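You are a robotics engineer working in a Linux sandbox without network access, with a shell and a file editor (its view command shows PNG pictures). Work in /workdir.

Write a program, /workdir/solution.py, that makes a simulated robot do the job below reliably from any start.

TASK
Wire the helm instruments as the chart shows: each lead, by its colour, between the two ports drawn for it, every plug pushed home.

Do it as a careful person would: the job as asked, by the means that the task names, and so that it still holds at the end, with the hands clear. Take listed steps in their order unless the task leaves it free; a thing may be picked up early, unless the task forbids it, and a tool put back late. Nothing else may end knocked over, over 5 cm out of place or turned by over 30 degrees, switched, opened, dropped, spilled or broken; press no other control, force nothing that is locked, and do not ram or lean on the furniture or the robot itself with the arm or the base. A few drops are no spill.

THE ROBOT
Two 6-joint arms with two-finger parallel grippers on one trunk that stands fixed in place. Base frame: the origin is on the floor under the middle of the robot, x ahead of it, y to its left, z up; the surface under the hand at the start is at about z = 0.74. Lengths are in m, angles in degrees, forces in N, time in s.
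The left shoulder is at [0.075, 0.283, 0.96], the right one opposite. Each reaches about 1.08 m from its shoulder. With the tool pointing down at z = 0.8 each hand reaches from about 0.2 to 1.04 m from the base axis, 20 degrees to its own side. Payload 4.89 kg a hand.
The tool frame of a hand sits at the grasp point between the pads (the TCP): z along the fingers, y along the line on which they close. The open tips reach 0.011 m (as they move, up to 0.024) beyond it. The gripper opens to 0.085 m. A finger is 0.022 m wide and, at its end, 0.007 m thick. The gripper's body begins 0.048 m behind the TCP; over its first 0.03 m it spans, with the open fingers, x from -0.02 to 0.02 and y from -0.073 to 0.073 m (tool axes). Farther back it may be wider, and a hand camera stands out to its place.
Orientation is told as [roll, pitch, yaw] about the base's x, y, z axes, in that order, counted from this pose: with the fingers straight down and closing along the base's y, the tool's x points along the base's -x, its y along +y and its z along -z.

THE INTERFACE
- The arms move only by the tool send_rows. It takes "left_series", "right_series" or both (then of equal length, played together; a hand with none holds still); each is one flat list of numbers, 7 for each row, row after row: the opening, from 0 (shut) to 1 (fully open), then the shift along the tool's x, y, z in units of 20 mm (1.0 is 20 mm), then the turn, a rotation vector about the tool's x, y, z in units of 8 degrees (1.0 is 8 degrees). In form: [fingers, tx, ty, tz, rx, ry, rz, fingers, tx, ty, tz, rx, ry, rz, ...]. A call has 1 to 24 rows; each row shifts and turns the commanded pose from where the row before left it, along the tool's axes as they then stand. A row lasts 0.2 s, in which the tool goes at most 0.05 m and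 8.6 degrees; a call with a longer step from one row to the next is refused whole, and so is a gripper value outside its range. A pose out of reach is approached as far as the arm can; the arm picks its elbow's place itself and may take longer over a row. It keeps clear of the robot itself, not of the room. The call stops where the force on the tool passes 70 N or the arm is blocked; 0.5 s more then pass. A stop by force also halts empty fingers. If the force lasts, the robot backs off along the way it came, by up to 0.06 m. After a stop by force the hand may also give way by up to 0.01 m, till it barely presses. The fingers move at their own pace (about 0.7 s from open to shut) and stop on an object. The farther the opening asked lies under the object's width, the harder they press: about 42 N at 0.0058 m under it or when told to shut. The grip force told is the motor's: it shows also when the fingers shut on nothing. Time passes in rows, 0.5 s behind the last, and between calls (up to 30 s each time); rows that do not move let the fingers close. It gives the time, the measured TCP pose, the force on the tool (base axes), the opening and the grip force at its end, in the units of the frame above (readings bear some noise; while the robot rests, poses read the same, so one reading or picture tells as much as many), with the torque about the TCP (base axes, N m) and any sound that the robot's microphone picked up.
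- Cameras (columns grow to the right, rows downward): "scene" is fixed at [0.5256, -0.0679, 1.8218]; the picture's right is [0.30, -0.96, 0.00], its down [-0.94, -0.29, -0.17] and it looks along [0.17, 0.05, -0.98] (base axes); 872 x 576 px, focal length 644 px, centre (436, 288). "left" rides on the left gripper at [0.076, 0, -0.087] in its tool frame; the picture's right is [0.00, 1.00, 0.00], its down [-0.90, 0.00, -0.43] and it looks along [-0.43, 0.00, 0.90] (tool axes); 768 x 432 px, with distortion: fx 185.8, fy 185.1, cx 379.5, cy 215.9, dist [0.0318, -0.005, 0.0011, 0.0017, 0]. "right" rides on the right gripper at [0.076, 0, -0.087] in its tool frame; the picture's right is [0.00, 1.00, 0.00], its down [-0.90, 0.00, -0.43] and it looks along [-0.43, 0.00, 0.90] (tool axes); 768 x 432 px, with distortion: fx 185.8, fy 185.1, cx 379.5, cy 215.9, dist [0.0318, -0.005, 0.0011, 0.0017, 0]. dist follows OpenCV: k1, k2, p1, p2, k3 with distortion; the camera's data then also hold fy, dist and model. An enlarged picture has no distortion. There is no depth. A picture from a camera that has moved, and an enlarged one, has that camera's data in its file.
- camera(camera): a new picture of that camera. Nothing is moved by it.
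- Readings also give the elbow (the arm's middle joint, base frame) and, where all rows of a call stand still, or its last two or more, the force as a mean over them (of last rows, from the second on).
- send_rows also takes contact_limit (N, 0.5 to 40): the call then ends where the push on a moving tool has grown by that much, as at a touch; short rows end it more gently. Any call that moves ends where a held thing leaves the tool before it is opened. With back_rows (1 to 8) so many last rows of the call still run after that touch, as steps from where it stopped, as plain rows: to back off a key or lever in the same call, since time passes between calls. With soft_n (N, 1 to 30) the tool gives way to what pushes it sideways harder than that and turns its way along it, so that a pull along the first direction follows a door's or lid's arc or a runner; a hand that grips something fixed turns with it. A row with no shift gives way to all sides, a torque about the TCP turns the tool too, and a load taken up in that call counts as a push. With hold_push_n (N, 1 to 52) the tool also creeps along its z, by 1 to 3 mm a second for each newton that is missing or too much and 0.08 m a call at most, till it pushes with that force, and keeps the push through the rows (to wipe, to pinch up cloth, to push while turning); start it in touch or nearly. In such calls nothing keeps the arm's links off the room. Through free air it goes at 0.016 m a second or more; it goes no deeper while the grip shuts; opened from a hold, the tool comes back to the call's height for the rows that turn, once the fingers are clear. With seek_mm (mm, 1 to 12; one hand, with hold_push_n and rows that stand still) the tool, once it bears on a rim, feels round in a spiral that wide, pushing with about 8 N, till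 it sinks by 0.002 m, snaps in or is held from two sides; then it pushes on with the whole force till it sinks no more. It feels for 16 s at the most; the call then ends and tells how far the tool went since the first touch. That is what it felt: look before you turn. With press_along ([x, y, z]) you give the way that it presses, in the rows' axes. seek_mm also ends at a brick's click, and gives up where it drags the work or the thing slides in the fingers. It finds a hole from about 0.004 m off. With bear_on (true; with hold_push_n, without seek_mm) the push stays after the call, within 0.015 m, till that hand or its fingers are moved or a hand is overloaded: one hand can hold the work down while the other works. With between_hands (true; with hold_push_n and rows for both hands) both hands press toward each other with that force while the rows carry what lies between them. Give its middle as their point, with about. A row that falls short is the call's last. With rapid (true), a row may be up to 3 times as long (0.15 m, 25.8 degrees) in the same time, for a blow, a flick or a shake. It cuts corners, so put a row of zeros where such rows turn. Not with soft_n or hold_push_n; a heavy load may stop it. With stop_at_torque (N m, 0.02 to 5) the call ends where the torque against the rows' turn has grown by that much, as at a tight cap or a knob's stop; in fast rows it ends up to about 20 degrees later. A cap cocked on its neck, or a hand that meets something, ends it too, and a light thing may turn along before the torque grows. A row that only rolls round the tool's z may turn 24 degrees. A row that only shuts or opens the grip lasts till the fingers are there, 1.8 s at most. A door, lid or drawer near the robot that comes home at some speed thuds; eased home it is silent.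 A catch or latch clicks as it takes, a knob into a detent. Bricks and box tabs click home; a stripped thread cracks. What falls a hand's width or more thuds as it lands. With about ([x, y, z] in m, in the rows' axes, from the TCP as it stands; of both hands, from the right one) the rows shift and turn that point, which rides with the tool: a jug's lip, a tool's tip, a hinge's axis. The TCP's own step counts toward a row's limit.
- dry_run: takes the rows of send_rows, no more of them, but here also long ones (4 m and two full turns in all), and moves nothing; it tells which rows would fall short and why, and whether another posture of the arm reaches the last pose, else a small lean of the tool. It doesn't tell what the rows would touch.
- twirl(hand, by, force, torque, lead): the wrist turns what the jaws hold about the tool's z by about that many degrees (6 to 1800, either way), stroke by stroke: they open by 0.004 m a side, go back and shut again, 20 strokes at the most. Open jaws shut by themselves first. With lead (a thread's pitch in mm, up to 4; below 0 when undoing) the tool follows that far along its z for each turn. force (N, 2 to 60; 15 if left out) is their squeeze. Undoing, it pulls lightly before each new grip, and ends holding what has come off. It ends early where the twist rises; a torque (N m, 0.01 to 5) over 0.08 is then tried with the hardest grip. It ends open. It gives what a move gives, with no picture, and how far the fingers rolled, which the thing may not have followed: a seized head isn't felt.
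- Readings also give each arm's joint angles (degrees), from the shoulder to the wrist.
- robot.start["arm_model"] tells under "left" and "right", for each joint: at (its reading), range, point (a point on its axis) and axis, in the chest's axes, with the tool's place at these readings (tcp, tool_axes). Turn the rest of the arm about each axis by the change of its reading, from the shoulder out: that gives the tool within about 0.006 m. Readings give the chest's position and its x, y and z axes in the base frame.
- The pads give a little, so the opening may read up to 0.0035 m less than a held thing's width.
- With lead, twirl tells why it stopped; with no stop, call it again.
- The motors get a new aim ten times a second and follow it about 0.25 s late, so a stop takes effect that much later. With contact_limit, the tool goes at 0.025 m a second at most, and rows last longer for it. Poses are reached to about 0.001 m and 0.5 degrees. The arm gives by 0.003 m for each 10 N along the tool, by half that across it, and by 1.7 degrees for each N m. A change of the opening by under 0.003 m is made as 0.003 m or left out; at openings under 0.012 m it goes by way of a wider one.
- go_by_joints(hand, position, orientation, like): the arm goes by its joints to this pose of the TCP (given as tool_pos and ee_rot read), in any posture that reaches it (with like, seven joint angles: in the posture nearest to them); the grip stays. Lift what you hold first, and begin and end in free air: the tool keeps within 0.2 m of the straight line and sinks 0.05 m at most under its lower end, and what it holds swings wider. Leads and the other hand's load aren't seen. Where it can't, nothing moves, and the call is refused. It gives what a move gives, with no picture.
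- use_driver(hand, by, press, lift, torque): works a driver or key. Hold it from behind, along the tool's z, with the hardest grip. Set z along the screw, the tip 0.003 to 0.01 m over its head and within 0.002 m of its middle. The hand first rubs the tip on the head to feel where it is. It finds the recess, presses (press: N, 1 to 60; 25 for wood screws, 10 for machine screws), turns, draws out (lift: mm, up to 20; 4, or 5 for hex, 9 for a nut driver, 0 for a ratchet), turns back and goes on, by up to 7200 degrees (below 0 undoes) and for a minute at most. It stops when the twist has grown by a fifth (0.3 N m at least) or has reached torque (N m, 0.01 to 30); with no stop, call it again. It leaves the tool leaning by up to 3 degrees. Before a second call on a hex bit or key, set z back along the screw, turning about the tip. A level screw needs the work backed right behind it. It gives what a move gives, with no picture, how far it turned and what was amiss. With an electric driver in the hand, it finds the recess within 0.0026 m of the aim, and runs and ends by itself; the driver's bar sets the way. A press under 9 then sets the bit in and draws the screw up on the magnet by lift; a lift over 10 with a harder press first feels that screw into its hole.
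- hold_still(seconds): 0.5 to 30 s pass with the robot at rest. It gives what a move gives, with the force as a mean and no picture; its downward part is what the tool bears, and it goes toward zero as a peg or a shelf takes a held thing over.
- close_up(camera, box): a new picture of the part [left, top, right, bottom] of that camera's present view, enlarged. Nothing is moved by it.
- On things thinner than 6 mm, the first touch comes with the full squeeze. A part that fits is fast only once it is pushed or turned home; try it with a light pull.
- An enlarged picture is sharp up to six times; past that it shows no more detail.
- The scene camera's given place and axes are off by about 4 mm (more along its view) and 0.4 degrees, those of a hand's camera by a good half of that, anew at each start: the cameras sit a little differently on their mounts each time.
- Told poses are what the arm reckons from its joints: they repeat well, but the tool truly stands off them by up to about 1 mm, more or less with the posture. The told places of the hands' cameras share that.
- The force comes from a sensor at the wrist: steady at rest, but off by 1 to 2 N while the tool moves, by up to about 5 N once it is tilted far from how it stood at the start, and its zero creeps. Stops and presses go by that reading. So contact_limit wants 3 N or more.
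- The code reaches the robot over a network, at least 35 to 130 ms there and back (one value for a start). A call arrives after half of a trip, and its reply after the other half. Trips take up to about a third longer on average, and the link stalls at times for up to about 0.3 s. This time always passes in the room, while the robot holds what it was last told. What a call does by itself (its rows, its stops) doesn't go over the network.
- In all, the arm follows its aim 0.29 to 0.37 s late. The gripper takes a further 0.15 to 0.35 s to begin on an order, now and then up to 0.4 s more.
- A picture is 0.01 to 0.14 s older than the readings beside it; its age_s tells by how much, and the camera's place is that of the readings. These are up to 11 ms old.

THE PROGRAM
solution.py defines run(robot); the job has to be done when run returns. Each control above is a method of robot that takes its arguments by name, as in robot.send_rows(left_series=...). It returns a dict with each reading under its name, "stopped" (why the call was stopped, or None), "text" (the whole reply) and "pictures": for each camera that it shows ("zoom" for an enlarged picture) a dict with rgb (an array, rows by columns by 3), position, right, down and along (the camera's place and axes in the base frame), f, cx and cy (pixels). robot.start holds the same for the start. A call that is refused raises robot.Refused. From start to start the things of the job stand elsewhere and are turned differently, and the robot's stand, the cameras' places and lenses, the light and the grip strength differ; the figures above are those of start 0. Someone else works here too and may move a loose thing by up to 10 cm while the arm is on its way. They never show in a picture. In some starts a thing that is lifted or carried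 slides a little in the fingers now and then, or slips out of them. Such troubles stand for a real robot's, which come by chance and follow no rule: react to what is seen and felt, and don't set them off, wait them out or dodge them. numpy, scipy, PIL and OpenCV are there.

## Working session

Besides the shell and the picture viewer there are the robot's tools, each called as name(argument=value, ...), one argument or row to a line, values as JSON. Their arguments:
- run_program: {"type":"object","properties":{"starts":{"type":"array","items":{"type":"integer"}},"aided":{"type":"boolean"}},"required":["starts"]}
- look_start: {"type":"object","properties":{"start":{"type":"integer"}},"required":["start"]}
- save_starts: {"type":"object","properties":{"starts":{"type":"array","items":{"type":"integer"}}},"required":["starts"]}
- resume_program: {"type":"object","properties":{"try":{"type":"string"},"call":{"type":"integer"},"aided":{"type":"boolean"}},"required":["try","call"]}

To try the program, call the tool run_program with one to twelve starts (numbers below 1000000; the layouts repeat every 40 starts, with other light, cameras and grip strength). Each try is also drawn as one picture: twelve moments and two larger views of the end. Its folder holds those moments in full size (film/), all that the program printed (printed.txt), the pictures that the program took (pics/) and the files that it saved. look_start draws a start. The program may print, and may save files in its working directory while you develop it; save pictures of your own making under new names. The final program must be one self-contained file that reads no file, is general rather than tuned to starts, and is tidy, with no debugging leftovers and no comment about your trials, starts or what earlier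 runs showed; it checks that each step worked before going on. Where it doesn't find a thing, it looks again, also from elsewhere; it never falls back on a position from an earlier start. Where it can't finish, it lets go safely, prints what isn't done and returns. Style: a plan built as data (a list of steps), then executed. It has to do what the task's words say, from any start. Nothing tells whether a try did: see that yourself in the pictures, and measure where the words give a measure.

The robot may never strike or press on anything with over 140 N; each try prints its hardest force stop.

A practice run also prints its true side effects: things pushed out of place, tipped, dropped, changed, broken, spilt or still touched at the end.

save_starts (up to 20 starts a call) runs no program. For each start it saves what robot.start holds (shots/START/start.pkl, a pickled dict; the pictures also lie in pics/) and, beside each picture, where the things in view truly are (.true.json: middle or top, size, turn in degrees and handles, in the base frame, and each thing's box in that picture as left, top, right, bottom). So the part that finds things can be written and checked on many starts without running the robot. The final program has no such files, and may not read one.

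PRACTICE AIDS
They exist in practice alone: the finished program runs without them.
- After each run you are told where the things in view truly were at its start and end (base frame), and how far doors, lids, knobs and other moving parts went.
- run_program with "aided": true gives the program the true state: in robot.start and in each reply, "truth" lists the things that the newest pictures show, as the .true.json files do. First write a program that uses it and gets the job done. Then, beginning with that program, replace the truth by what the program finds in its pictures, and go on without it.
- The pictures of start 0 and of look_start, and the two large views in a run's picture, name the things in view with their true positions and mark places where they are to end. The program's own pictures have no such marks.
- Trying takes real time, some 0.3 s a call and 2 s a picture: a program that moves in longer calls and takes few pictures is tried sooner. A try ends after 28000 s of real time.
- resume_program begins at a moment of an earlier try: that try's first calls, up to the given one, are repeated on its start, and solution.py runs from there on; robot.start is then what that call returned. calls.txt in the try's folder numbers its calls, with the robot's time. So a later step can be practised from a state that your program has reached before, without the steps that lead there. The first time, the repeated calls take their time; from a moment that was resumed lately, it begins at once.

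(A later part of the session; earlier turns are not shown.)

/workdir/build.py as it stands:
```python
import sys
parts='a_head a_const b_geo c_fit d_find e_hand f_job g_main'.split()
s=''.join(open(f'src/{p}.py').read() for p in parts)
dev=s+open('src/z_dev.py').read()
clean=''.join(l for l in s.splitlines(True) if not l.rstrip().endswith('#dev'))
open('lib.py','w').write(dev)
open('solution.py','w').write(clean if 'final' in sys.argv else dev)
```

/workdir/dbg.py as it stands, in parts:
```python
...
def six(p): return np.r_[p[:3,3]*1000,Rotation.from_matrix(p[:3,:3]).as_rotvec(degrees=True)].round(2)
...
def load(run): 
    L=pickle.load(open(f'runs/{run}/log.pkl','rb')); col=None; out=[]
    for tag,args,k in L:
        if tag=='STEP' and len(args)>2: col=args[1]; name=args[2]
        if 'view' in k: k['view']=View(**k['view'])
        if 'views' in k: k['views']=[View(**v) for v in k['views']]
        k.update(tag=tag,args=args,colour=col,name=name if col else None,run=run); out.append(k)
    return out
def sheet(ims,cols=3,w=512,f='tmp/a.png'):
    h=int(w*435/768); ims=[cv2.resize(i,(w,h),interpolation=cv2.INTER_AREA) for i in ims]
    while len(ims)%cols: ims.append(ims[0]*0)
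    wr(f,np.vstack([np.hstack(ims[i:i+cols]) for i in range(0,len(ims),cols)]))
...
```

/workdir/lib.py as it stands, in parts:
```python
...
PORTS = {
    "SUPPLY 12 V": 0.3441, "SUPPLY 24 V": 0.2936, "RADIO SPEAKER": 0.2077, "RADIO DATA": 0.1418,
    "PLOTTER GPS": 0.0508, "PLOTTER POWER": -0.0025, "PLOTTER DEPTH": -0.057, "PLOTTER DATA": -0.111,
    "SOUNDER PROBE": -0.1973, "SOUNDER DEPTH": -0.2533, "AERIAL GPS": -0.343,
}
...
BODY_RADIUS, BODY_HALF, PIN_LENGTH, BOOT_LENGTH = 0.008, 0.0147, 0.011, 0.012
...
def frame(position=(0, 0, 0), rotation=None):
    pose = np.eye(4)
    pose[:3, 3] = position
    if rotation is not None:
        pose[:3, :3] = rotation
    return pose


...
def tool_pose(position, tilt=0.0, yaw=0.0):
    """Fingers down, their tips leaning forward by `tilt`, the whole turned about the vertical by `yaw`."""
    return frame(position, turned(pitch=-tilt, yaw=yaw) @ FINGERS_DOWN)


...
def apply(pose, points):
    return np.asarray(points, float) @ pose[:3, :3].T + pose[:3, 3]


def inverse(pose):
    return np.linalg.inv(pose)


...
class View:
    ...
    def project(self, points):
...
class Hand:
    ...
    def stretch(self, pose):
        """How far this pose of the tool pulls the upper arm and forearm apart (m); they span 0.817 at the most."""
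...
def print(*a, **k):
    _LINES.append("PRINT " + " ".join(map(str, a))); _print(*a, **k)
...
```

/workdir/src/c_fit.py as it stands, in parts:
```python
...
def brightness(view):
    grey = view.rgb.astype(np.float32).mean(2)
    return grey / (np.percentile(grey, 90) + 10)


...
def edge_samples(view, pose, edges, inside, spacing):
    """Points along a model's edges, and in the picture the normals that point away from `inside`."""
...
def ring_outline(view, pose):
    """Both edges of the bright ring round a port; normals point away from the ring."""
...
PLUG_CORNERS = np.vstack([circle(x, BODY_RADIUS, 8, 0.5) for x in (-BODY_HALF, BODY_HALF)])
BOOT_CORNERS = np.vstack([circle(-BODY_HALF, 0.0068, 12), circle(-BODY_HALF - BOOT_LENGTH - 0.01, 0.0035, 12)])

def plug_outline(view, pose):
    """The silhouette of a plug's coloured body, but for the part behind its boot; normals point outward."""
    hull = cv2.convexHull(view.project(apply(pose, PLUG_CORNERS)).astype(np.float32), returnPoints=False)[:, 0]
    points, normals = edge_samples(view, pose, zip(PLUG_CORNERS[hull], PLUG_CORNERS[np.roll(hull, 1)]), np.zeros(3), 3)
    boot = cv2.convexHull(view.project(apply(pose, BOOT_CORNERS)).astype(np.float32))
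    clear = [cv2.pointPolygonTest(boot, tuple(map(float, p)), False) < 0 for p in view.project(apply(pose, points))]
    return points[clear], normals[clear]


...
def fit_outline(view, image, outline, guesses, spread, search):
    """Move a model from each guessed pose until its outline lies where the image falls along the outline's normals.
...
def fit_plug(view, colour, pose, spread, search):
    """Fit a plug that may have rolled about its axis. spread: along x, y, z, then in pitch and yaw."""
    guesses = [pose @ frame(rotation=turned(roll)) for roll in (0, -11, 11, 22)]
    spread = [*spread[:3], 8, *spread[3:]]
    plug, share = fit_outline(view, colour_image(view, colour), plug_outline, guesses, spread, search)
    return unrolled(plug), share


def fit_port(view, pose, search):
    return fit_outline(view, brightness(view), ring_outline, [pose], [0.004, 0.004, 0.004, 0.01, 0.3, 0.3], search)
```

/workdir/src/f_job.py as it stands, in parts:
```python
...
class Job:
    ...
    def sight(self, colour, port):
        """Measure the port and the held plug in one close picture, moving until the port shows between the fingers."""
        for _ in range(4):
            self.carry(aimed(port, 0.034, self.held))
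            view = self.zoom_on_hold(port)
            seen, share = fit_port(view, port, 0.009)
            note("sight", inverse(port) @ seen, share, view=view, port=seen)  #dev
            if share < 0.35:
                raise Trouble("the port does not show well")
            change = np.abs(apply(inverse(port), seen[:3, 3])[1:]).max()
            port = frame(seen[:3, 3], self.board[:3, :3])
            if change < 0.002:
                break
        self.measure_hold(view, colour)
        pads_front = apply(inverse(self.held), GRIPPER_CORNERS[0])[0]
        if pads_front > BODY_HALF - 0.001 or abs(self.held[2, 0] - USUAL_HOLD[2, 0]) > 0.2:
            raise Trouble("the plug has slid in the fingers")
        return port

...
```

resume_program(
  try="009_start3",
  call=183,
)

```text
start 3: the program ran to its end; ended at 392 s after 12 calls; force stops 0; side effects: instrument board is still touched; yellow helm plug a is still touched; picture: runs/010_start3/film.png
truly, at the start (base frame, m): red instrument lead middle [0.569, -0.006, 0.755]; red instrument plug middle [0.568, 0.278, 0.76], turned 1.0 degrees; red instrument plug middle [0.57, -0.291, 0.76], turned 1.0 degrees; yellow instrument lead middle [0.613, 0.084, 0.755]; yellow instrument plug middle [0.613, 0.368, 0.76], turned 1.0 degrees; yellow instrument plug middle [0.614, -0.2, 0.76], turned 1.0 degrees; blue instrument lead middle [0.658, 0.014, 0.755]; blue instrument plug middle [0.658, 0.298, 0.76], turned 1.0 degrees; blue instrument plug middle [0.66, -0.27, 0.76], turned 1.0 degrees; green instrument lead middle [0.704, 0.104, 0.755]; green instrument plug middle [0.703, 0.389, 0.76], turned 1.0 degrees; green instrument plug middle [0.704, -0.18, 0.76], turned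 1.0 degrees; helm instrument board middle [0.709, 0.054, 0.803], turned -90.0 degrees
truly, at the end (base frame, m): red instrument lead middle [0.567, -0.006, 0.755]; red instrument plug middle [0.57, 0.278, 0.76], turned 8.0 degrees; red instrument plug middle [0.57, -0.291, 0.76], turned 177.0 degrees; yellow instrument lead middle [0.628, 0.05, 0.762]; yellow instrument plug middle [0.776, 0.107, 0.796], turned -77.0 degrees; yellow instrument plug middle [0.614, -0.194, 0.76], turned 180.0 degrees; blue instrument lead middle [0.686, -0.03, 0.772]; blue instrument plug middle [0.779, -0.003, 0.797], turned -98.0 degrees; blue instrument plug middle [0.78, -0.199, 0.797], turned 96.0 degrees; green instrument lead middle [0.656, 0.037, 0.771]; green instrument plug middle [0.779, 0.196, 0.797], turned -79.0 degrees; green instrument plug middle [0.78, -0.057, 0.797], turned 101.0 degrees; helm instrument board middle [0.71, 0.054, 0.803], turned -90.0 degrees; wiring chart middle [0.994, 0.036, 0.873], turned -90.0 degrees
truly, parts that move: watermaker seacock turns from 0 (shut) to 90 (open) degrees: -0 at the start, -0 to -0 on the way, -0 at the end
]
fwd0 [0.7562, 0.1057, 0.8164] [0.2, -20.4, -0.1] [-0.6, -0.4, 0.2] [0.05, -0.05, 0.0] 0.0156 None []
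fwd1 [0.7562, 0.1057, 0.8165] [0.2, -20.4, -0.1] [-0.7, -0.5, 0.1] [0.06, -0.06, 0.01] 0.0156 None []
fwd2 [0.7574, 0.1051, 0.8169] [0.2, -20.4, -0.1] [-1.4, 0.1, 0.1] [0.03, -0.08, 0.01] 0.0156 None []
fwd3 [0.7577, 0.1053, 0.817] [0.2, -20.3, -0.1] [-5.9, -0.2, 2.0] [0.04, -0.05, 0.01] 0.0156 None []
fwd4 [0.7579, 0.1054, 0.8171] [0.1, -20.3, -0.1] [-6.2, -0.4, 2.1] [0.04, -0.01, -0.01] 0.0156 None []
fwd5 [0.758, 0.1053, 0.8172] [0.1, -20.3, 0.0] [-9.4, 0.6, 2.4] [0.08, 0.03, 0.04] 0.0156 None []
fwd6 [0.7582, 0.1053, 0.8174] [0.1, -20.2, 0.0] [-12.1, 1.8, 3.2] [0.09, 0.08, 0.07] 0.0156 None []
fwd7 [0.7586, 0.1055, 0.8177] [0.1, -20.1, 0.0] [-15.5, 1.0, 4.1] [0.1, 0.13, 0.04] 0.0156 None []
back [0.7585, 0.1055, 0.8172] [0.1, -20.5, 0.0] [-10.2, 0.8, 4.9] [0.1, 0.0, 0.05] 0.0156 None []
seek [0.7656, 0.1088, 0.8185] [-2.1, -17.9, -2.1] [-2.5, 0.8, 1.2] [0.03, -0.04, 0.03] 0.0156 stopped in row 3 (left hand): it sank and bears again, or is held from two sides; the commanded pose is now the measured one ['the left tool went since the first touch: [0.007, 0.0032, 0.0013]', 'stopped in row 3 (left hand): it sank and bears again, or is held from two sides; the commanded pose is now the measured one']
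time_s: 391.3
left_tool_pos: [0.7656, 0.1088, 0.8185]
left_ee_rot: [-2.1, -17.9, -2.1]
left_ft_force: [-2.5, 0.8, 1.2]
left_mean force: [-8.64, -0.72, 0.99]
left_wrist_torque: [0.03, -0.04, 0.03]
left_finger_gap: 0.0156
left_grip_force: 42.3
left_joint angles: [14.3, 43.3, 0.0, 86.6, 147.8, 91.7, 11.6]
left_elbow: [0.3409, 0.341, 1.2688]
right_tool_pos: [0.6405, -0.1557, 0.7754]
right_ee_rot: [0.0, 0.0, 0.5]
right_ft_force: [-8.7, -2.5, 35.1]
right_mean force: [-8.36, -2.74, 34.91]
right_still pressing with: 35
right_wrist_torque: [-0.13, 0.29, 0.02]
right_finger_gap: 0.0
right_grip_force: 31.8
right_joint angles: [12.3, 36.7, 0.0, 99.7, 136.4, 90.0, 11.8]
right_elbow: [0.307, -0.3591, 1.3009]
left joints allow a turn about the tool's z of: [180.0, -160.0]
the left tool went since the first touch: [0.007, 0.0032, 0.0013]
chest position: [-0.0009, 0.0003, 0.9602]
chest axes: [[1.0, 0.0, 0.001], [0.0, 1.0, -0.0002], [-0.001, 0.0002, 1.0]]
stopped in row 3 (left hand): it sank and bears again, or is held from two sides; the commanded pose is now the measured one
rest [0.7656, 0.1087, 0.8184] [-2.0, -17.9, -2.1] [-2.1, 1.0, 1.0] [0.07, -0.05, 0.05] 0.0156 None []
```

```bash
cd /workdir && python3 build.py && ls shots | wc -l && ls shots/5 shots/5/pics && cat > tmp/v.py <<'E'
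import sys; sys.path.insert(0,'.')
from dbg import *
import json,glob
class H(Hand):
    def __init__(s,side): s.side=side
rows=[]
for d in sorted(glob.glob('shots/*'),key=lambda s:int(s.split('/')[1])):
    f=glob.glob(d+'/pics/*scene*.true.json')+glob.glob(d+'/*scene*.true.json')
    t=json.load(open(f[0]))
    t=t if isinstance(t,list) else t.get('things',t)
    b=[x for x in t if 'board' in json.dumps(x)[:80]][0]
    if not rows: _=sys.stdout.write(json.dumps(b)[:400]+'\n')
    rows.append((int(d.split('/')[1]),b))
pickle.dump(rows,open('tmp/boards.pkl','wb'))
E
python3 tmp/v.py
```

```text
40
shots/5:
pics
start.pkl

shots/5/pics:
000_left.json
000_left.png
000_left.true.json
000_right.json
000_right.png
000_right.true.json
000_scene.json
000_scene.png
000_scene.true.jsonTraceback (most recent call last):
  File "/workdir/tmp/v.py", line 11, in <module>
    b=[x for x in t if 'board' in json.dumps(x)[:80]][0]
      ~~~~~~~~~~~~~~~~~~~~~~~~~~~~~~~~~~~~~~~~~~~~~~~^^^
IndexError: list index out of range
```

```bash
cd /workdir && awk '/STEP connect yellow AERIAL GPS 0/,/STEP connect yellow AERIAL GPS 1/' runs/009_start5/trace.txt | cut -c1-240
```

```text
STEP connect yellow AERIAL GPS 0
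    t410.2 l n8  [0.6529, 0.1225, 0.9458] [-0.2, -19.9, 1.2] F[0.4, 1.5, -0.2] g0.0853 0.1  ['head pan, tilt: [-7.0, 43.2]']
    t410.2 r n8  [0.661, -0.2773, 0.9452] [0.2, -19.9, 1.2] F[0.0, 0.5, -0.2] g0.0853 0.1  ['head pan, tilt: [-7.0, 43.2]']
board [896.6, -72.3, 797.9, 0.0, 0.0, 1.1] [0.884, 0.963, 0.988, 0.573, 0.606, 0.612, 0.496, 0.648, 0.967, 0.558, 0.905]
plugs yellow [(0.91, [720.0, -329.0], -89), (0.45, [877.0, -468.0], -125), (1.09, [718.0, -323.0], -89), (0.55, [884.0, 22.0], -149)]
    t415.8 l n10  [0.3802, 0.3607, 1.0501] [0.1, -0.1, -0.2] F[-0.1, 0.0, 0.5] g0.0853 0.0  ['head pan, tilt: [-7.0, 43.2]']
    t419.3 r n14  [0.7182, -0.3134, 0.9445] [0.2, -20.1, -89.1] F[0.3, 1.0, 1.2] g0.0276 0.1  ['head pan, tilt: [-7.0, 43.2]']
    t424.8 r n25 {'contact_limit': 8} [0.7182, -0.3133, 0.8246] [-0.4, -20.0, -88.9] F[0.3, 0.5, 1.3] g0.0276 0.0  ['head pan, tilt: [-7.0, 43.2]']
    t425.7 r n25 {'contact_limit': 8} [0.7182, -0.3133, 0.8247] [-0.4, -20.0, -88.9] F[0.3, 0.5, 1.5] g0.0276 0.0  ['head pan, tilt: [-7.0, 43.2]']
hover 1 [-1.3, 1.1, 0.2, 0.0, 0.6, -0.3] [719.3, -321.4, 761.1, 0.5, 0.5, -89.2] 0.971
    t427.3 r n2  [0.7187, -0.3114, 0.8024] [0.1, -20.1, -89.0] F[0.2, 1.0, 1.6] g0.0276 0.1  ['head pan, tilt: [-7.0, 43.2]']
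    t432.0 r n19 {'contact_limit': 4} [0.719, -0.3115, 0.7784] [0.1, -20.1, -89.5] F[0.7, 0.4, 2.0] g0.0276 0.0 stopped in row 19 (right hand): the force on the tool changed by as much as was asked; the commanded pose now lies on the row's 
    t432.9 r n1  [0.719, -0.3118, 0.7792] [0.1, -20.1, -89.5] F[0.4, 1.1, 1.3] g0.0276 0.1  ['head pan, tilt: [-7.0, 43.2]']
touch -1.0
    t434.4 r n1  [0.719, -0.3118, 0.7793] [0.1, -20.1, -89.5] F[0.4, 0.5, 1.5] g0.0155 37.0  ['head pan, tilt: [-7.0, 43.2]']
    t438.3 r n16 {'contact_limit': 12} [0.7186, -0.3113, 0.8543] [0.1, -20.1, -89.5] F[0.4, 1.2, 0.7] g0.0155 36.4  ['head pan, tilt: [-7.0, 43.2]']
    t443.8 r n28 {'contact_limit': 12} [0.789, -0.4056, 0.8563] [0.0, -19.8, -9.0] F[-0.9, 0.9, 0.2] g0.0155 36.7  ['head pan, tilt: [-7.0, 43.2]']
    t445.3 r n28 {'contact_limit': 12} [0.7977, -0.4166, 0.8564] [0.1, -20.2, 1.2] F[-0.2, 0.7, -0.5] g0.0155 36.5  ['head pan, tilt: [-7.0, 43.2]']
    t449.4 l n17  [0.7379, -0.1578, 0.9443] [0.0, -0.1, 0.8] F[-0.5, 0.3, 0.8] g0.0 29.2  ['head pan, tilt: [-7.0, 43.2]']
board [899.1, -70.1, 796.6, 0.0, 0.0, 1.0] [0.928, 0.947, 0.975, 0.664, 0.658, 0.818, 0.0, 0.215, 0.958, 0.624, 0.637]
steady [-115.5, -83.5, -21.2, 0.0, -180.0, -0.0]
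    t452.3 l n3  [0.7573, -0.1557, 0.9138] [-0.1, -0.2, 1.3] F[-0.2, -0.1, 0.3] g0.0 28.5  ['head pan, tilt: [-7.0, 43.2]']
PRINT connect yellow AERIAL GPS: the left hand did not get where it was sent (None)
    t453.2 l n1  [0.756, -0.1551, 0.9233] [-0.3, -0.4, 1.3] F[-0.3, -0.5, 0.1] g0.0 29.7  ['head pan, tilt: [-7.0, 43.2]']
    t457.5 l n17  [0.3815, 0.3609, 1.0492] [-0.3, -0.1, -0.2] F[-0.3, -0.2, 0.6] g0.0 29.3  ['head pan, tilt: [-7.0, 43.2]']
    t458.6 r n2 {'contact_limit': 12} [0.7977, -0.4168, 0.8563] [0.1, -20.2, 1.2] F[-0.2, 0.2, -0.4] g0.0155 37.1  ['head pan, tilt: [-7.0, 43.2]']
    t462.2 r n14 {'contact_limit': 12} [0.7371, -0.4022, 0.8552] [0.1, -19.8, 1.1] F[0.0, 0.3, -0.4] g0.0155 36.9  ['head pan, tilt: [-7.0, 43.2]']
    t467.7 r n39 {'contact_limit': 4} [0.738, -0.4027, 0.784] [0.1, -19.8, 1.1] F[-0.3, 0.1, 0.9] g0.0155 36.7  ['head pan, tilt: [-7.0, 43.2]']
    t468.9 r n39 {'contact_limit': 4} [0.7378, -0.4027, 0.7808] [0.1, -19.8, 1.1] F[0.5, 0.9, 0.7] g0.0155 36.2 stopped in row 3 (right hand): the force on the tool changed by as much as was asked; the commanded pose now lies on the row's l
    t469.8 r n1  [0.7377, -0.4026, 0.7818] [0.1, -19.8, 1.1] F[0.0, 0.4, 0.5] g0.0155 36.8  ['head pan, tilt: [-7.0, 43.2]']
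    t471.1 r n1  [0.7378, -0.4025, 0.7818] [0.1, -19.8, 0.6] F[-0.2, 0.4, 0.3] g0.0276 0.1  ['head pan, tilt: [-7.0, 43.2]']
    t472.8 r n5  [0.7376, -0.4028, 0.9446] [0.1, -19.8, 0.6] F[-0.2, 0.9, -0.1] g0.0276 0.1  ['head pan, tilt: [-7.0, 43.2]']
STEP connect yellow AERIAL GPS 1
```

```bash
cd /workdir && cat > tmp/v.py <<'E'
import sys; sys.path.insert(0,'.')
from dbg import *
import json,glob
class H(Hand):
    def __init__(s,side): s.side=side
rows=[]
for d in sorted(glob.glob('shots/*'),key=lambda s:int(s.split('/')[1])):
    b=None
    for f in glob.glob(d+'/pics/*.true.json'):
        t=json.load(open(f))
        t=t if isinstance(t,list) else t.get('things',t)
        for x in t:
            if 'instrument board' in json.dumps(x): b=x
    if b is None: print(d,'none',json.dumps(t)[:300]); continue
    if not rows: sys.stdout.write(json.dumps(b)[:400]+'\n')
    st=pickle.load(open(d+'/start.pkl','rb'))
    rows.append((int(d.split('/')[1]),b,st['chest position'] if 'chest position' in st else None))
pickle.dump(rows,open('tmp/boards.pkl','wb'))
for r in rows: sys.stdout.write(f"{r[0]} {[r[1].get(k) for k in ('middle','turn','turn_deg','yaw')]} {r[2]}\n")
E
python3 tmp/v.py
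```

```text
shots/0 none [{"name": "red instrument lead", "centre": [0.616, -0.046, 0.755], "corners": [[0.613, -0.306, 0.76], [0.618, 0.214, 0.76], [0.618, 0.214, 0.76], [0.613, -0.306, 0.76]], "top_z": 0.76, "box": [104, 175, 327, 187]}, {"name": "red instrument plug", "centre": [0.618, 0.239, 0.76], "size": [0.016, 0.016
{"name": "helm instrument board", "centre": [0.808, 0.03, 0.803], "size": [0.8, 0.35, 0.127], "yaw": -90.0, "tilt": 0, "foot_top_z": [0.74, 0.867], "box": [123, 167, 448, 303]}
shots/2 none [{"name": "red instrument lead", "centre": [0.662, -0.162, 0.755], "corners": [[0.664, -0.422, 0.76], [0.66, 0.098, 0.76], [0.66, 0.098, 0.76], [0.664, -0.422, 0.76]], "top_z": 0.76, "box": [147, 211, 371, 219]}, {"name": "red instrument plug", "centre": [0.659, 0.123, 0.76], "size": [0.016, 0.016, 
shots/4 none [{"name": "red instrument lead", "centre": [0.63, -0.06, 0.755], "corners": [[0.63, -0.32, 0.76], [0.629, 0.2, 0.76], [0.629, 0.2, 0.76], [0.63, -0.32, 0.76]], "top_z": 0.76, "box": [114, 161, 346, 171]}, {"name": "red instrument plug", "centre": [0.629, 0.224, 0.76], "size": [0.016, 0.016, 0.053], 
shots/5 none [{"name": "red instrument lead", "centre": [0.672, -0.134, 0.755], "corners": [[0.676, -0.394, 0.76], [0.668, 0.126, 0.76], [0.668, 0.126, 0.76], [0.676, -0.394, 0.76]], "top_z": 0.76, "box": [155, 215, 348, 223]}, {"name": "red instrument plug", "centre": [0.668, 0.15, 0.76], "size": [0.016, 0.016,
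shots/6 none [{"name": "red instrument lead", "centre": [0.667, -0.112, 0.755], "corners": [[0.672, -0.372, 0.76], [0.662, 0.148, 0.76], [0.662, 0.148, 0.76], [0.672, -0.372, 0.76]], "top_z": 0.76, "box": [170, 213, 387, 221]}, {"name": "red instrument plug", "centre": [0.661, 0.173, 0.76], "size": [0.016, 0.016
shots/8 none [{"name": "red instrument lead", "centre": [0.564, -0.03, 0.755], "corners": [[0.569, -0.29, 0.76], [0.559, 0.23, 0.76], [0.559, 0.23, 0.76], [0.569, -0.29, 0.76]], "top_z": 0.76, "box": [114, 199, 356, 208]}, {"name": "red instrument plug", "centre": [0.558, 0.254, 0.76], "size": [0.016, 0.016, 0.0
shots/9 none [{"name": "red instrument lead", "centre": [0.518, -0.11, 0.755], "corners": [[0.521, -0.37, 0.76], [0.515, 0.15, 0.76], [0.515, 0.15, 0.76], [0.521, -0.37, 0.76]], "top_z": 0.76, "box": [154, 148, 373, 157]}, {"name": "red instrument plug", "centre": [0.514, 0.174, 0.76], "size": [0.016, 0.016, 0.0
shots/10 none [{"name": "red instrument lead", "centre": [0.666, -0.074, 0.755], "corners": [[0.667, -0.334, 0.76], [0.665, 0.186, 0.76], [0.665, 0.186, 0.76], [0.667, -0.334, 0.76]], "top_z": 0.76, "box": [145, 225, 352, 233]}, {"name": "red instrument plug", "centre": [0.665, 0.21, 0.76], "size": [0.016, 0.016,
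shots/12 none [{"name": "red instrument lead", "centre": [0.621, -0.127, 0.755], "corners": [[0.625, -0.387, 0.76], [0.618, 0.133, 0.76], [0.618, 0.133, 0.76], [0.625, -0.387, 0.76]], "top_z": 0.76, "box": [113, 206, 358, 214]}, {"name": "red instrument plug", "centre": [0.617, 0.157, 0.76], "size": [0.016, 0.016
shots/14 none [{"name": "red instrument lead", "centre": [0.613, 0.003, 0.755], "corners": [[0.615, -0.257, 0.76], [0.611, 0.262, 0.76], [0.611, 0.262, 0.76], [0.615, -0.257, 0.76]], "top_z": 0.76, "box": [58, 189, 318, 198]}, {"name": "red instrument plug", "centre": [0.611, 0.287, 0.76], "size": [0.016, 0.016, 
shots/15 none [{"name": "red instrument lead", "centre": [0.667, -0.09, 0.755], "corners": [[0.667, -0.351, 0.76], [0.668, 0.169, 0.76], [0.668, 0.169, 0.76], [0.667, -0.351, 0.76]], "top_z": 0.76, "box": [106, 205, 353, 215]}, {"name": "red instrument plug", "centre": [0.668, 0.194, 0.76], "size": [0.016, 0.016,
shots/18 none [{"name": "red instrument lead", "centre": [0.572, -0.066, 0.755], "corners": [[0.57, -0.326, 0.76], [0.574, 0.194, 0.76], [0.574, 0.194, 0.76], [0.57, -0.326, 0.76]], "top_z": 0.76, "box": [93, 126, 338, 141]}, {"name": "red instrument plug", "centre": [0.575, 0.218, 0.76], "size": [0.016, 0.016, 0
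shots/21 none [{"name": "red instrument lead", "centre": [0.663, -0.13, 0.755], "corners": [[0.663, -0.39, 0.76], [0.662, 0.13, 0.76], [0.662, 0.13, 0.76], [0.663, -0.39, 0.76]], "top_z": 0.76, "box": [89, 187, 320, 196]}, {"name": "red instrument plug", "centre": [0.662, 0.155, 0.76], "size": [0.016, 0.016, 0.05
shots/22 none [{"name": "red instrument lead", "centre": [0.611, -0.021, 0.755], "corners": [[0.615, 0.239, 0.76], [0.615, 0.239, 0.76], [0.607, -0.281, 0.76], [0.607, -0.281, 0.76]], "top_z": 0.76, "box": [119, 182, 356, 195]}, {"name": "red instrument plug", "centre": [0.615, 0.264, 0.76], "size": [0.016, 0.016
shots/24 none [{"name": "red instrument lead", "centre": [0.662, 0.028, 0.755], "corners": [[0.665, -0.232, 0.76], [0.659, 0.288, 0.76], [0.659, 0.288, 0.76], [0.665, -0.232, 0.76]], "top_z": 0.76, "box": [179, 228, 384, 236]}, {"name": "red instrument plug", "centre": [0.659, 0.312, 0.76], "size": [0.016, 0.016,
shots/28 none [{"name": "red instrument lead", "centre": [0.671, -0.04, 0.755], "corners": [[0.677, -0.3, 0.76], [0.665, 0.22, 0.76], [0.665, 0.22, 0.76], [0.677, -0.3, 0.76]], "top_z": 0.76, "box": [85, 164, 306, 174]}, {"name": "red instrument plug", "centre": [0.665, 0.245, 0.76], "size": [0.016, 0.016, 0.053]
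shots/30 none [{"name": "red instrument lead", "centre": [0.566, -0.017, 0.755], "corners": [[0.572, -0.277, 0.76], [0.561, 0.243, 0.76], [0.561, 0.243, 0.76], [0.572, -0.277, 0.76]], "top_z": 0.76, "box": [12, 122, 288, 135]}, {"name": "red instrument plug", "centre": [0.56, 0.268, 0.76], "size": [0.016, 0.016, 
shots/31 none [{"name": "red instrument lead", "centre": [0.664, -0.116, 0.755], "corners": [[0.661, -0.376, 0.76], [0.667, 0.144, 0.76], [0.667, 0.144, 0.76], [0.661, -0.376, 0.76]], "top_z": 0.76, "box": [164, 209, 372, 218]}, {"name": "red instrument plug", "centre": [0.668, 0.168, 0.76], "size": [0.016, 0.016
shots/32 none [{"name": "red instrument lead", "centre": [0.573, -0.15, 0.755], "corners": [[0.579, -0.41, 0.76], [0.567, 0.11, 0.76], [0.567, 0.11, 0.76], [0.579, -0.41, 0.76]], "top_z": 0.76, "box": [156, 166, 370, 176]}, {"name": "red instrument plug", "centre": [0.566, 0.134, 0.76], "size": [0.016, 0.016, 0.0
shots/33 none [{"name": "red instrument lead", "centre": [0.667, -0.079, 0.755], "corners": [[0.666, -0.339, 0.76], [0.668, 0.181, 0.76], [0.668, 0.181, 0.76], [0.666, -0.339, 0.76]], "top_z": 0.76, "box": [153, 192, 360, 199]}, {"name": "red instrument plug", "centre": [0.668, 0.205, 0.76], "size": [0.016, 0.016
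shots/35 none [{"name": "red instrument lead", "centre": [0.63, -0.16, 0.755], "corners": [[0.63, -0.42, 0.76], [0.629, 0.1, 0.76], [0.629, 0.1, 0.76], [0.63, -0.42, 0.76]], "top_z": 0.76, "box": [164, 191, 374, 199]}, {"name": "red instrument plug", "centre": [0.629, 0.124, 0.76], "size": [0.016, 0.016, 0.053], 
shots/37 none [{"name": "red instrument lead", "centre": [0.618, 0.044, 0.755], "corners": [[0.616, -0.216, 0.76], [0.621, 0.304, 0.76], [0.621, 0.304, 0.76], [0.616, -0.216, 0.76]], "top_z": 0.76, "box": [158, 173, 377, 183]}, {"name": "red instrument plug", "centre": [0.621, 0.328, 0.76], "size": [0.016, 0.016,
shots/39 none [{"name": "red instrument lead", "centre": [0.58, -0.16, 0.755], "corners": [[0.581, -0.42, 0.76], [0.579, 0.1, 0.76], [0.579, 0.1, 0.76], [0.581, -0.42, 0.76]], "top_z": 0.76, "box": [154, 167, 366, 177]}, {"name": "red instrument plug", "centre": [0.579, 0.124, 0.76], "size": [0.016, 0.016, 0.053]
1 [None, None, None, -90.0] [0.0, -0.0, 0.96]
3 [None, None, None, -90.0] [0.0001, -0.0001, 0.9601]
7 [None, None, None, -90.0] [0.0, -0.0001, 0.9599]
11 [None, None, None, -89.0] [-0.0001, 0.0, 0.9601]
13 [None, None, None, -90.0] [-0.0, 0.0001, 0.96]
16 [None, None, None, -90.0] [-0.0, -0.0001, 0.9599]
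17 [None, None, None, -89.0] [0.0001, 0.0, 0.9601]
19 [None, None, None, -90.0] [-0.0001, -0.0001, 0.96]
20 [None, None, None, -91.0] [-0.0, -0.0001, 0.96]
23 [None, None, None, -90.0] [-0.0001, 0.0002, 0.96]
25 [None, None, None, -89.0] [-0.0, 0.0001, 0.9599]
26 [None, None, None, -91.0] [0.0001, -0.0001, 0.9601]
27 [None, None, None, -90.0] [0.0, 0.0001, 0.9602]
29 [None, None, None, -89.0] [-0.0002, -0.0002, 0.9599]
34 [None, None, None, -89.0] [-0.0002, 0.0, 0.96]
36 [None, None, None, -90.0] [-0.0, 0.0, 0.96]
38 [None, None, None, -90.0] [0.0, -0.0, 0.96]
```

```bash
cd /workdir && cat > tmp/v.py <<'E'
import sys; sys.path.insert(0,'.')
from dbg import *
import json,glob
P=lambda *a: sys.stdout.write(' '.join(map(str,a))+'\n')
class H(Hand):
    def __init__(s,side): s.side=side
lay=[]
for n in range(40):
    for f in glob.glob(f'shots/{n}/pics/*.true.json'):
        t=json.load(open(f))
        r=[x for x in t if x['name']=='red instrument lead']
        if r: c=r[0]['centre']; break
    lay.append((n,round(c[0]+0.226,3),round(c[1]+0.06,3)))
P(sorted(lay,key=lambda l:-(l[1]+0.6*abs(l[2]))))
h=H(1)
for bx,by in ((0.9,-0.1),(0.9,-0.07),(0.93,-0.13)):
  for tilt in (0,20):
    P('board',bx,by,'tilt',tilt)
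    for x in (-0.1,-0.13,-0.16,-0.19,-0.22):
        P(x,[ (round(h.stretch(tool_pose([bx+x,by-0.343+a,0.945],tilt)),2),round(h.stretch(tool_pose([bx+x,by-0.343+a,0.875],tilt)),2),round(h.stretch(tool_pose([bx+x,by-0.343+a,0.775],tilt)),2)) for a in (0.22,0.26,0.3,0.35,0.4)])
E
python3 tmp/v.py
```

```text
Traceback (most recent call last):
  File "/workdir/tmp/v.py", line 11, in <module>
    r=[x for x in t if x['name']=='red instrument lead']
                       ~^^^^^^^^
TypeError: string indices must be integers, not 'str'
```

```bash
cd /workdir && sed -i "s/        t=json.load(open(f))/        t=json.load(open(f)); t=t if isinstance(t,list) else t.get('things',[])/" tmp/v.py && python3 tmp/v.py
```

```text
[(2, 0.888, -0.102), (5, 0.898, -0.074), (24, 0.888, 0.088), (21, 0.889, -0.07), (6, 0.893, -0.052), (31, 0.89, -0.056), (35, 0.856, -0.1), (1, 0.895, 0.028), (15, 0.893, -0.03), (28, 0.897, 0.02), (29, 0.846, -0.104), (37, 0.844, 0.104), (33, 0.893, -0.019), (10, 0.892, -0.014), (12, 0.847, -0.067), (13, 0.849, -0.056), (14, 0.839, 0.063), (36, 0.839, -0.054), (38, 0.806, -0.1), (39, 0.806, -0.1), (23, 0.838, 0.044), (22, 0.837, 0.039), (4, 0.856, 0.0), (32, 0.799, -0.09), (0, 0.842, 0.014), (34, 0.837, -0.001), (3, 0.795, 0.054), (30, 0.792, 0.043), (17, 0.801, -0.014), (8, 0.79, 0.03), (27, 0.806, 0.0), (18, 0.798, -0.006), (19, 0.784, 0.028), (20, 0.786, 0.024), (25, 0.799, -0.002), (26, 0.784, -0.015), (7, 0.734, 0.085), (9, 0.744, -0.05), (11, 0.749, -0.011), (16, 0.735, 0.012)]
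board 0.9 -0.1 tilt 0
-0.1 [(0.9, 0.89, 0.87), (0.88, 0.86, 0.85), (0.85, 0.84, 0.82), (0.82, 0.81, 0.79), (0.8, 0.78, 0.76)]
-0.13 [(0.88, 0.86, 0.85), (0.85, 0.84, 0.82), (0.83, 0.81, 0.8), (0.8, 0.78, 0.77), (0.77, 0.75, 0.74)]
-0.16 [(0.86, 0.84, 0.83), (0.83, 0.81, 0.8), (0.81, 0.79, 0.77), (0.78, 0.76, 0.74), (0.75, 0.73, 0.71)]
-0.19 [(0.84, 0.82, 0.81), (0.81, 0.79, 0.78), (0.78, 0.77, 0.75), (0.75, 0.73, 0.72), (0.72, 0.7, 0.69)]
-0.22 [(0.82, 0.8, 0.79), (0.79, 0.77, 0.76), (0.76, 0.74, 0.73), (0.73, 0.71, 0.7), (0.7, 0.68, 0.66)]
board 0.9 -0.1 tilt 20
-0.1 [(0.83, 0.82, 0.81), (0.81, 0.79, 0.79), (0.78, 0.77, 0.76), (0.75, 0.74, 0.73), (0.72, 0.71, 0.7)]
-0.13 [(0.81, 0.8, 0.79), (0.79, 0.77, 0.76), (0.76, 0.75, 0.74), (0.73, 0.71, 0.7), (0.7, 0.68, 0.67)]
-0.16 [(0.79, 0.78, 0.77), (0.76, 0.75, 0.74), (0.74, 0.72, 0.71), (0.7, 0.69, 0.68), (0.67, 0.66, 0.65)]
-0.19 [(0.77, 0.76, 0.75), (0.74, 0.73, 0.72), (0.72, 0.7, 0.69), (0.68, 0.67, 0.66), (0.65, 0.63, 0.62)]
-0.22 [(0.75, 0.74, 0.73), (0.72, 0.71, 0.7), (0.7, 0.68, 0.67), (0.66, 0.64, 0.64), (0.63, 0.61, 0.6)]
board 0.9 -0.07 tilt 0
-0.1 [(0.88, 0.87, 0.85), (0.86, 0.84, 0.83), (0.83, 0.82, 0.8), (0.81, 0.79, 0.78), (0.78, 0.76, 0.75)]
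-0.13 [(0.86, 0.84, 0.83), (0.83, 0.82, 0.8), (0.81, 0.79, 0.78), (0.78, 0.76, 0.75), (0.76, 0.74, 0.72)]
-0.16 [(0.84, 0.82, 0.81), (0.81, 0.79, 0.78), (0.79, 0.77, 0.76), (0.76, 0.74, 0.73), (0.73, 0.71, 0.7)]
-0.19 [(0.82, 0.8, 0.79), (0.79, 0.77, 0.76), (0.76, 0.75, 0.73), (0.73, 0.72, 0.7), (0.71, 0.69, 0.67)]
-0.22 [(0.79, 0.78, 0.76), (0.77, 0.75, 0.74), (0.74, 0.72, 0.71), (0.71, 0.69, 0.68), (0.68, 0.66, 0.65)]
board 0.9 -0.07 tilt 20
-0.1 [(0.81, 0.8, 0.79), (0.79, 0.77, 0.77), (0.76, 0.75, 0.74), (0.73, 0.72, 0.71), (0.7, 0.69, 0.68)]
-0.13 [(0.79, 0.78, 0.77), (0.77, 0.75, 0.74), (0.74, 0.73, 0.72), (0.71, 0.69, 0.69), (0.68, 0.66, 0.66)]
-0.16 [(0.77, 0.76, 0.75), (0.74, 0.73, 0.72), (0.72, 0.7, 0.69), (0.69, 0.67, 0.66), (0.66, 0.64, 0.63)]
-0.19 [(0.75, 0.74, 0.73), (0.72, 0.71, 0.7), (0.7, 0.68, 0.67), (0.66, 0.65, 0.64), (0.63, 0.62, 0.61)]
-0.22 [(0.73, 0.72, 0.71), (0.7, 0.69, 0.68), (0.67, 0.66, 0.65), (0.64, 0.62, 0.61), (0.61, 0.59, 0.58)]
board 0.93 -0.13 tilt 0
-0.1 [(0.94, 0.93, 0.92), (0.92, 0.9, 0.89), (0.89, 0.88, 0.86), (0.86, 0.85, 0.83), (0.84, 0.82, 0.81)]
-0.13 [(0.92, 0.9, 0.89), (0.89, 0.88, 0.87), (0.87, 0.85, 0.84), (0.84, 0.82, 0.81), (0.81, 0.79, 0.78)]
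-0.16 [(0.9, 0.88, 0.87), (0.87, 0.86, 0.84), (0.85, 0.83, 0.82), (0.82, 0.8, 0.79), (0.79, 0.77, 0.76)]
-0.19 [(0.88, 0.86, 0.85), (0.85, 0.83, 0.82), (0.82, 0.81, 0.79), (0.79, 0.78, 0.76), (0.76, 0.75, 0.73)]
-0.22 [(0.86, 0.84, 0.83), (0.83, 0.81, 0.8), (0.8, 0.79, 0.77), (0.77, 0.75, 0.74), (0.74, 0.72, 0.71)]
board 0.93 -0.13 tilt 20
-0.1 [(0.88, 0.86, 0.86), (0.85, 0.84, 0.83), (0.82, 0.81, 0.8), (0.79, 0.78, 0.77), (0.76, 0.75, 0.74)]
-0.13 [(0.86, 0.84, 0.84), (0.83, 0.81, 0.81), (0.8, 0.79, 0.78), (0.77, 0.75, 0.75), (0.74, 0.72, 0.72)]
-0.16 [(0.83, 0.82, 0.81), (0.81, 0.79, 0.79), (0.78, 0.77, 0.76), (0.75, 0.73, 0.72), (0.71, 0.7, 0.69)]
-0.19 [(0.81, 0.8, 0.79), (0.79, 0.77, 0.76), (0.76, 0.74, 0.74), (0.72, 0.71, 0.7), (0.69, 0.68, 0.67)]
-0.22 [(0.8, 0.78, 0.77), (0.77, 0.75, 0.74), (0.74, 0.72, 0.71), (0.7, 0.69, 0.68), (0.67, 0.65, 0.64)]
```

```bash
cd /workdir && ls runs/009_start3 runs/009_start3/pics | head -30; ls tmp | head -80; cat > tmp/v.py <<'E'
import sys; sys.path.insert(0,'.')
from dbg import *
ims=[]
for r in ('009_start3','009_start5'):
    L=load(r)
    e=[e for e in L if e['tag']=='board'][0]
    ims+= [v.rgb for v in e['views']]
sheet(ims,2,768)
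E
python3 tmp/v.py
```

```text
runs/009_start3:
calls.txt
film
film.png
log.pkl
pics
printed.txt
solution.py
trace.txt

runs/009_start3/pics:
000_left.json
000_left.png
000_right.json
000_right.png
000_scene.json
000_scene.png
002_zoom.json
002_zoom.png
003_zoom.json
003_zoom.png
006_left.json
006_left.png
007_right.json
007_right.png
014_zoom.json
014_zoom.png
025_left.json
025_left.png
026_right.json
a.png
boards.pkl
f.py
g.py
m1.png
m2.png
m3.png
m4.png
sol_dev_backup.py
sol_v009.py
v.py
```

View /workdir/tmp/a.png

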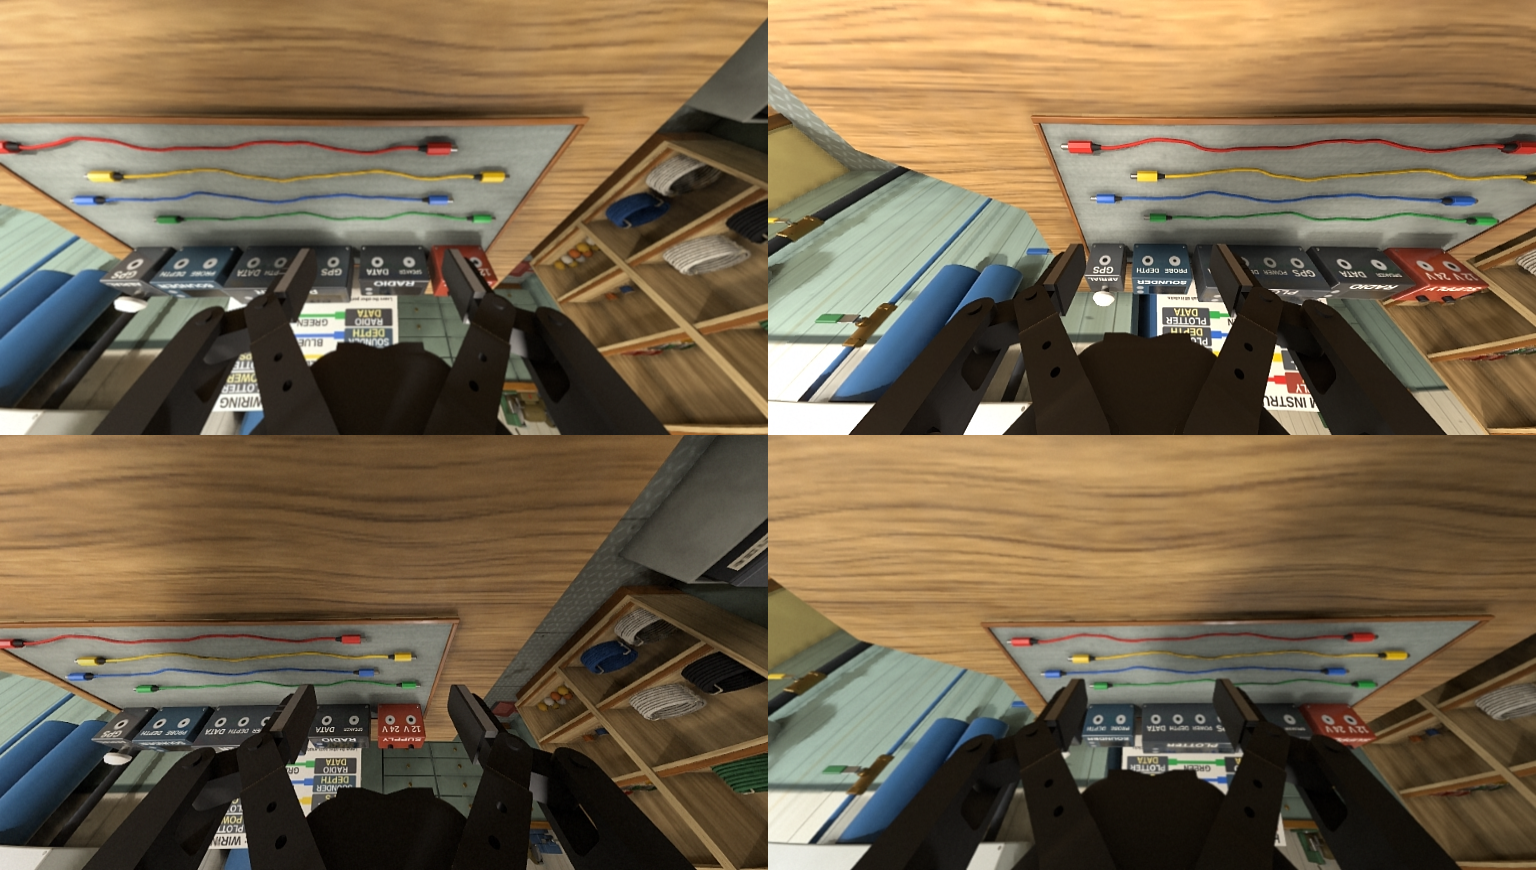

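View /workdir/start0/pics/000_scene.png

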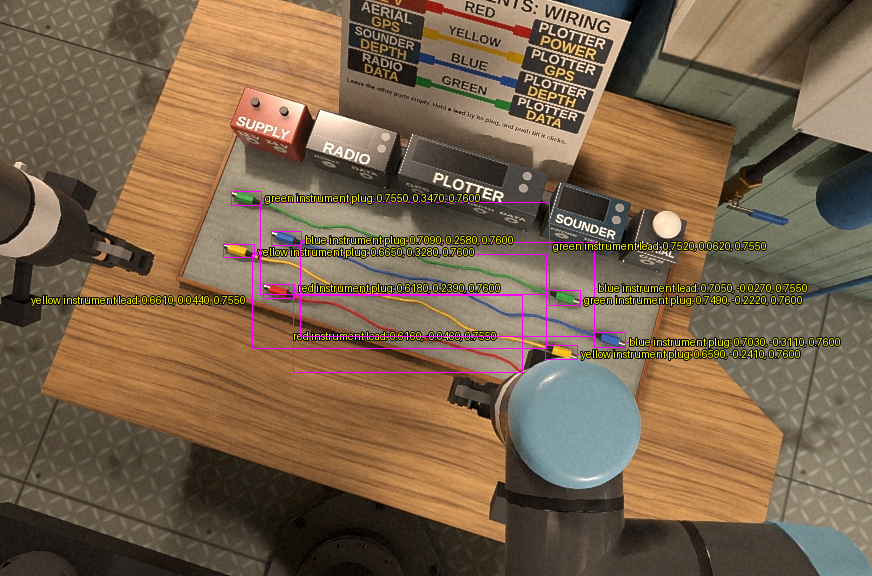

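```bash
cd /workdir && python3 - <<'E'
import re
def sub(f,a,b):
    s=open(f).read(); assert s.count(a)==1,(f,a,s.count(a)); open(f,'w').write(s.replace(a,b))
# --- outlines
sub('src/c_fit.py','''def plug_outline(view, pose):
    """The silhouette of a plug's coloured body, but for the part behind its boot; normals point outward."""
    hull = cv2.convexHull(view.project(apply(pose, PLUG_CORNERS)).astype(np.float32), returnPoints=False)[:, 0]
    points, normals = edge_samples(view, pose, zip(PLUG_CORNERS[hull], PLUG_CORNERS[np.roll(hull, 1)]), np.zeros(3), 3)
    boot = cv2.convexHull(view.project(apply(pose, BOOT_CORNERS)).astype(np.float32))
    clear = [cv2.pointPolygonTest(boot, tuple(map(float, p)), False) < 0 for p in view.project(apply(pose, points))]
    return points[clear], normals[clear]
''','''def unhidden(view, pose, corners, points, normals):
    """The part of an outline that does not lie behind the convex body with these corners."""
    body = cv2.convexHull(view.project(apply(pose, corners)).astype(np.float32))
    clear = [cv2.pointPolygonTest(body, tuple(map(float, p)), False) < 0 for p in view.project(apply(pose, points))]
    return points[clear], normals[clear]


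def plug_outline(view, pose):
    """The silhouette of a plug's coloured body, but for the part behind its boot; normals point outward."""
    hull = cv2.convexHull(view.project(apply(pose, PLUG_CORNERS)).astype(np.float32), returnPoints=False)[:, 0]
    edges = zip(PLUG_CORNERS[hull], PLUG_CORNERS[np.roll(hull, 1)])
    return unhidden(view, pose, BOOT_CORNERS, *edge_samples(view, pose, edges, np.zeros(3), 3))


def filled_ring_outline(view, pose):
    """What shows of a port's ring beside the plug that is in it."""
    return unhidden(view, pose, PLUG_CORNERS * [1, 1.1, 1.1] - [BODY_HALF, 0, 0], *ring_outline(view, pose))
''')
sub('src/c_fit.py','''def fit_port(view, pose, search):
    return fit_outline(view, brightness(view), ring_outline, [pose], [0.004, 0.004, 0.004, 0.01, 0.3, 0.3], search)
''','''def fit_port(view, outline, pose, search):
    return fit_outline(view, brightness(view), outline, [pose], [0.004, 0.004, 0.004, 0.01, 0.3, 0.3], search)
''')
sub('src/f_job.py','fit_port(view, port, 0.009)','fit_port(view, ring_outline, port, 0.009)')
E
python3 build.py; cat > tmp/v.py <<'E'
import sys; sys.path.insert(0,'.')
from dbg import *
import glob
from multiprocessing import Pool
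def f(d):
    out=[]; L=load(d[5:]); board=None
    for e in L:
        if e['tag']=='board': board=e['args'][0]
        if e['tag']=='STEP': act=e['args'][0]
        if e['tag']=='seating':
            v=e['view']; prior=board@frame([0,PORTS[e['name']],0]); col=e['colour']
            port,rs=fit_port(v,filled_ring_outline,prior,0.006)
            plug,sh=fit_plug(v,col,port@frame([-BODY_HALF-0.002,0,0]),[0.005,0.001,0.0002,1,1],0.01)
            s=six(inverse(port)@plug)
            out.append((d[5:],act,e['name'],e['args'][2],round(e['args'][3],2),round(-s[0]-14.7,1),round(rs,2),round(sh,2),s[1],s[2],*six(inverse(prior)@port)[:3]))
    return out
with Pool(4) as p: R=sum(p.map(f,glob.glob('runs/009*')),[])
for act in('connect','check'):
    A=np.array([r[3:] for r in R if r[1]==act],float)
    sys.stdout.write(act+'\n'+str(np.percentile(A,[0,5,50,95,100],axis=0).round(2))+'\n')
for r in R:
    if r[5]>0.6 or r[6]<0.6: sys.stdout.write(str(r)+'\n')
E
time python3 tmp/v.py
```

```text
connect
[[-0.3   0.23 -0.4   0.97  0.83 -0.25 -0.11 -3.91 -1.22 -0.44]
 [-0.2   0.38 -0.2   0.98  0.89 -0.19 -0.07 -2.07 -0.66  0.28]
 [-0.1   0.39 -0.1   0.98  0.94 -0.01  0.   -0.5   0.43  1.18]
 [ 0.1   0.47  0.1   0.99  0.97  0.11  0.05  0.87  2.16  1.98]
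 [ 1.4   0.5   0.7   0.99  0.98  0.16  0.07  4.42  3.83  2.54]]
check
[[ 0.    0.38  0.    0.97  0.87 -0.59 -0.08 -6.36 -2.18  0.03]
 [ 0.    0.39  0.    0.98  0.91 -0.41 -0.07 -2.47 -1.27  0.61]
 [ 0.3   0.4   0.3   0.99  0.96 -0.05  0.01 -0.47  0.4   1.69]
 [ 0.5   0.45  0.5   0.99  0.98  0.41  0.15  0.79  2.54  2.76]
 [ 0.7   0.48  0.7   0.99  0.98  0.61  0.21  2.35  3.4   3.7 ]]
('009_start1', 'connect', 'AERIAL GPS', np.float64(0.7), 0.49, np.float64(0.7), 0.98, 0.9, np.float64(0.16), np.float64(0.05), np.float64(4.42), np.float64(1.9), np.float64(1.78))
('009_start1', 'check', 'AERIAL GPS', np.float64(0.7), 0.45, np.float64(0.7), 0.99, 0.9, np.float64(0.61), np.float64(0.21), np.float64(-0.63), np.float64(0.37), np.float64(2.49))
real	0m37.438s
user	1m9.336s
sys	0m3.671s
```

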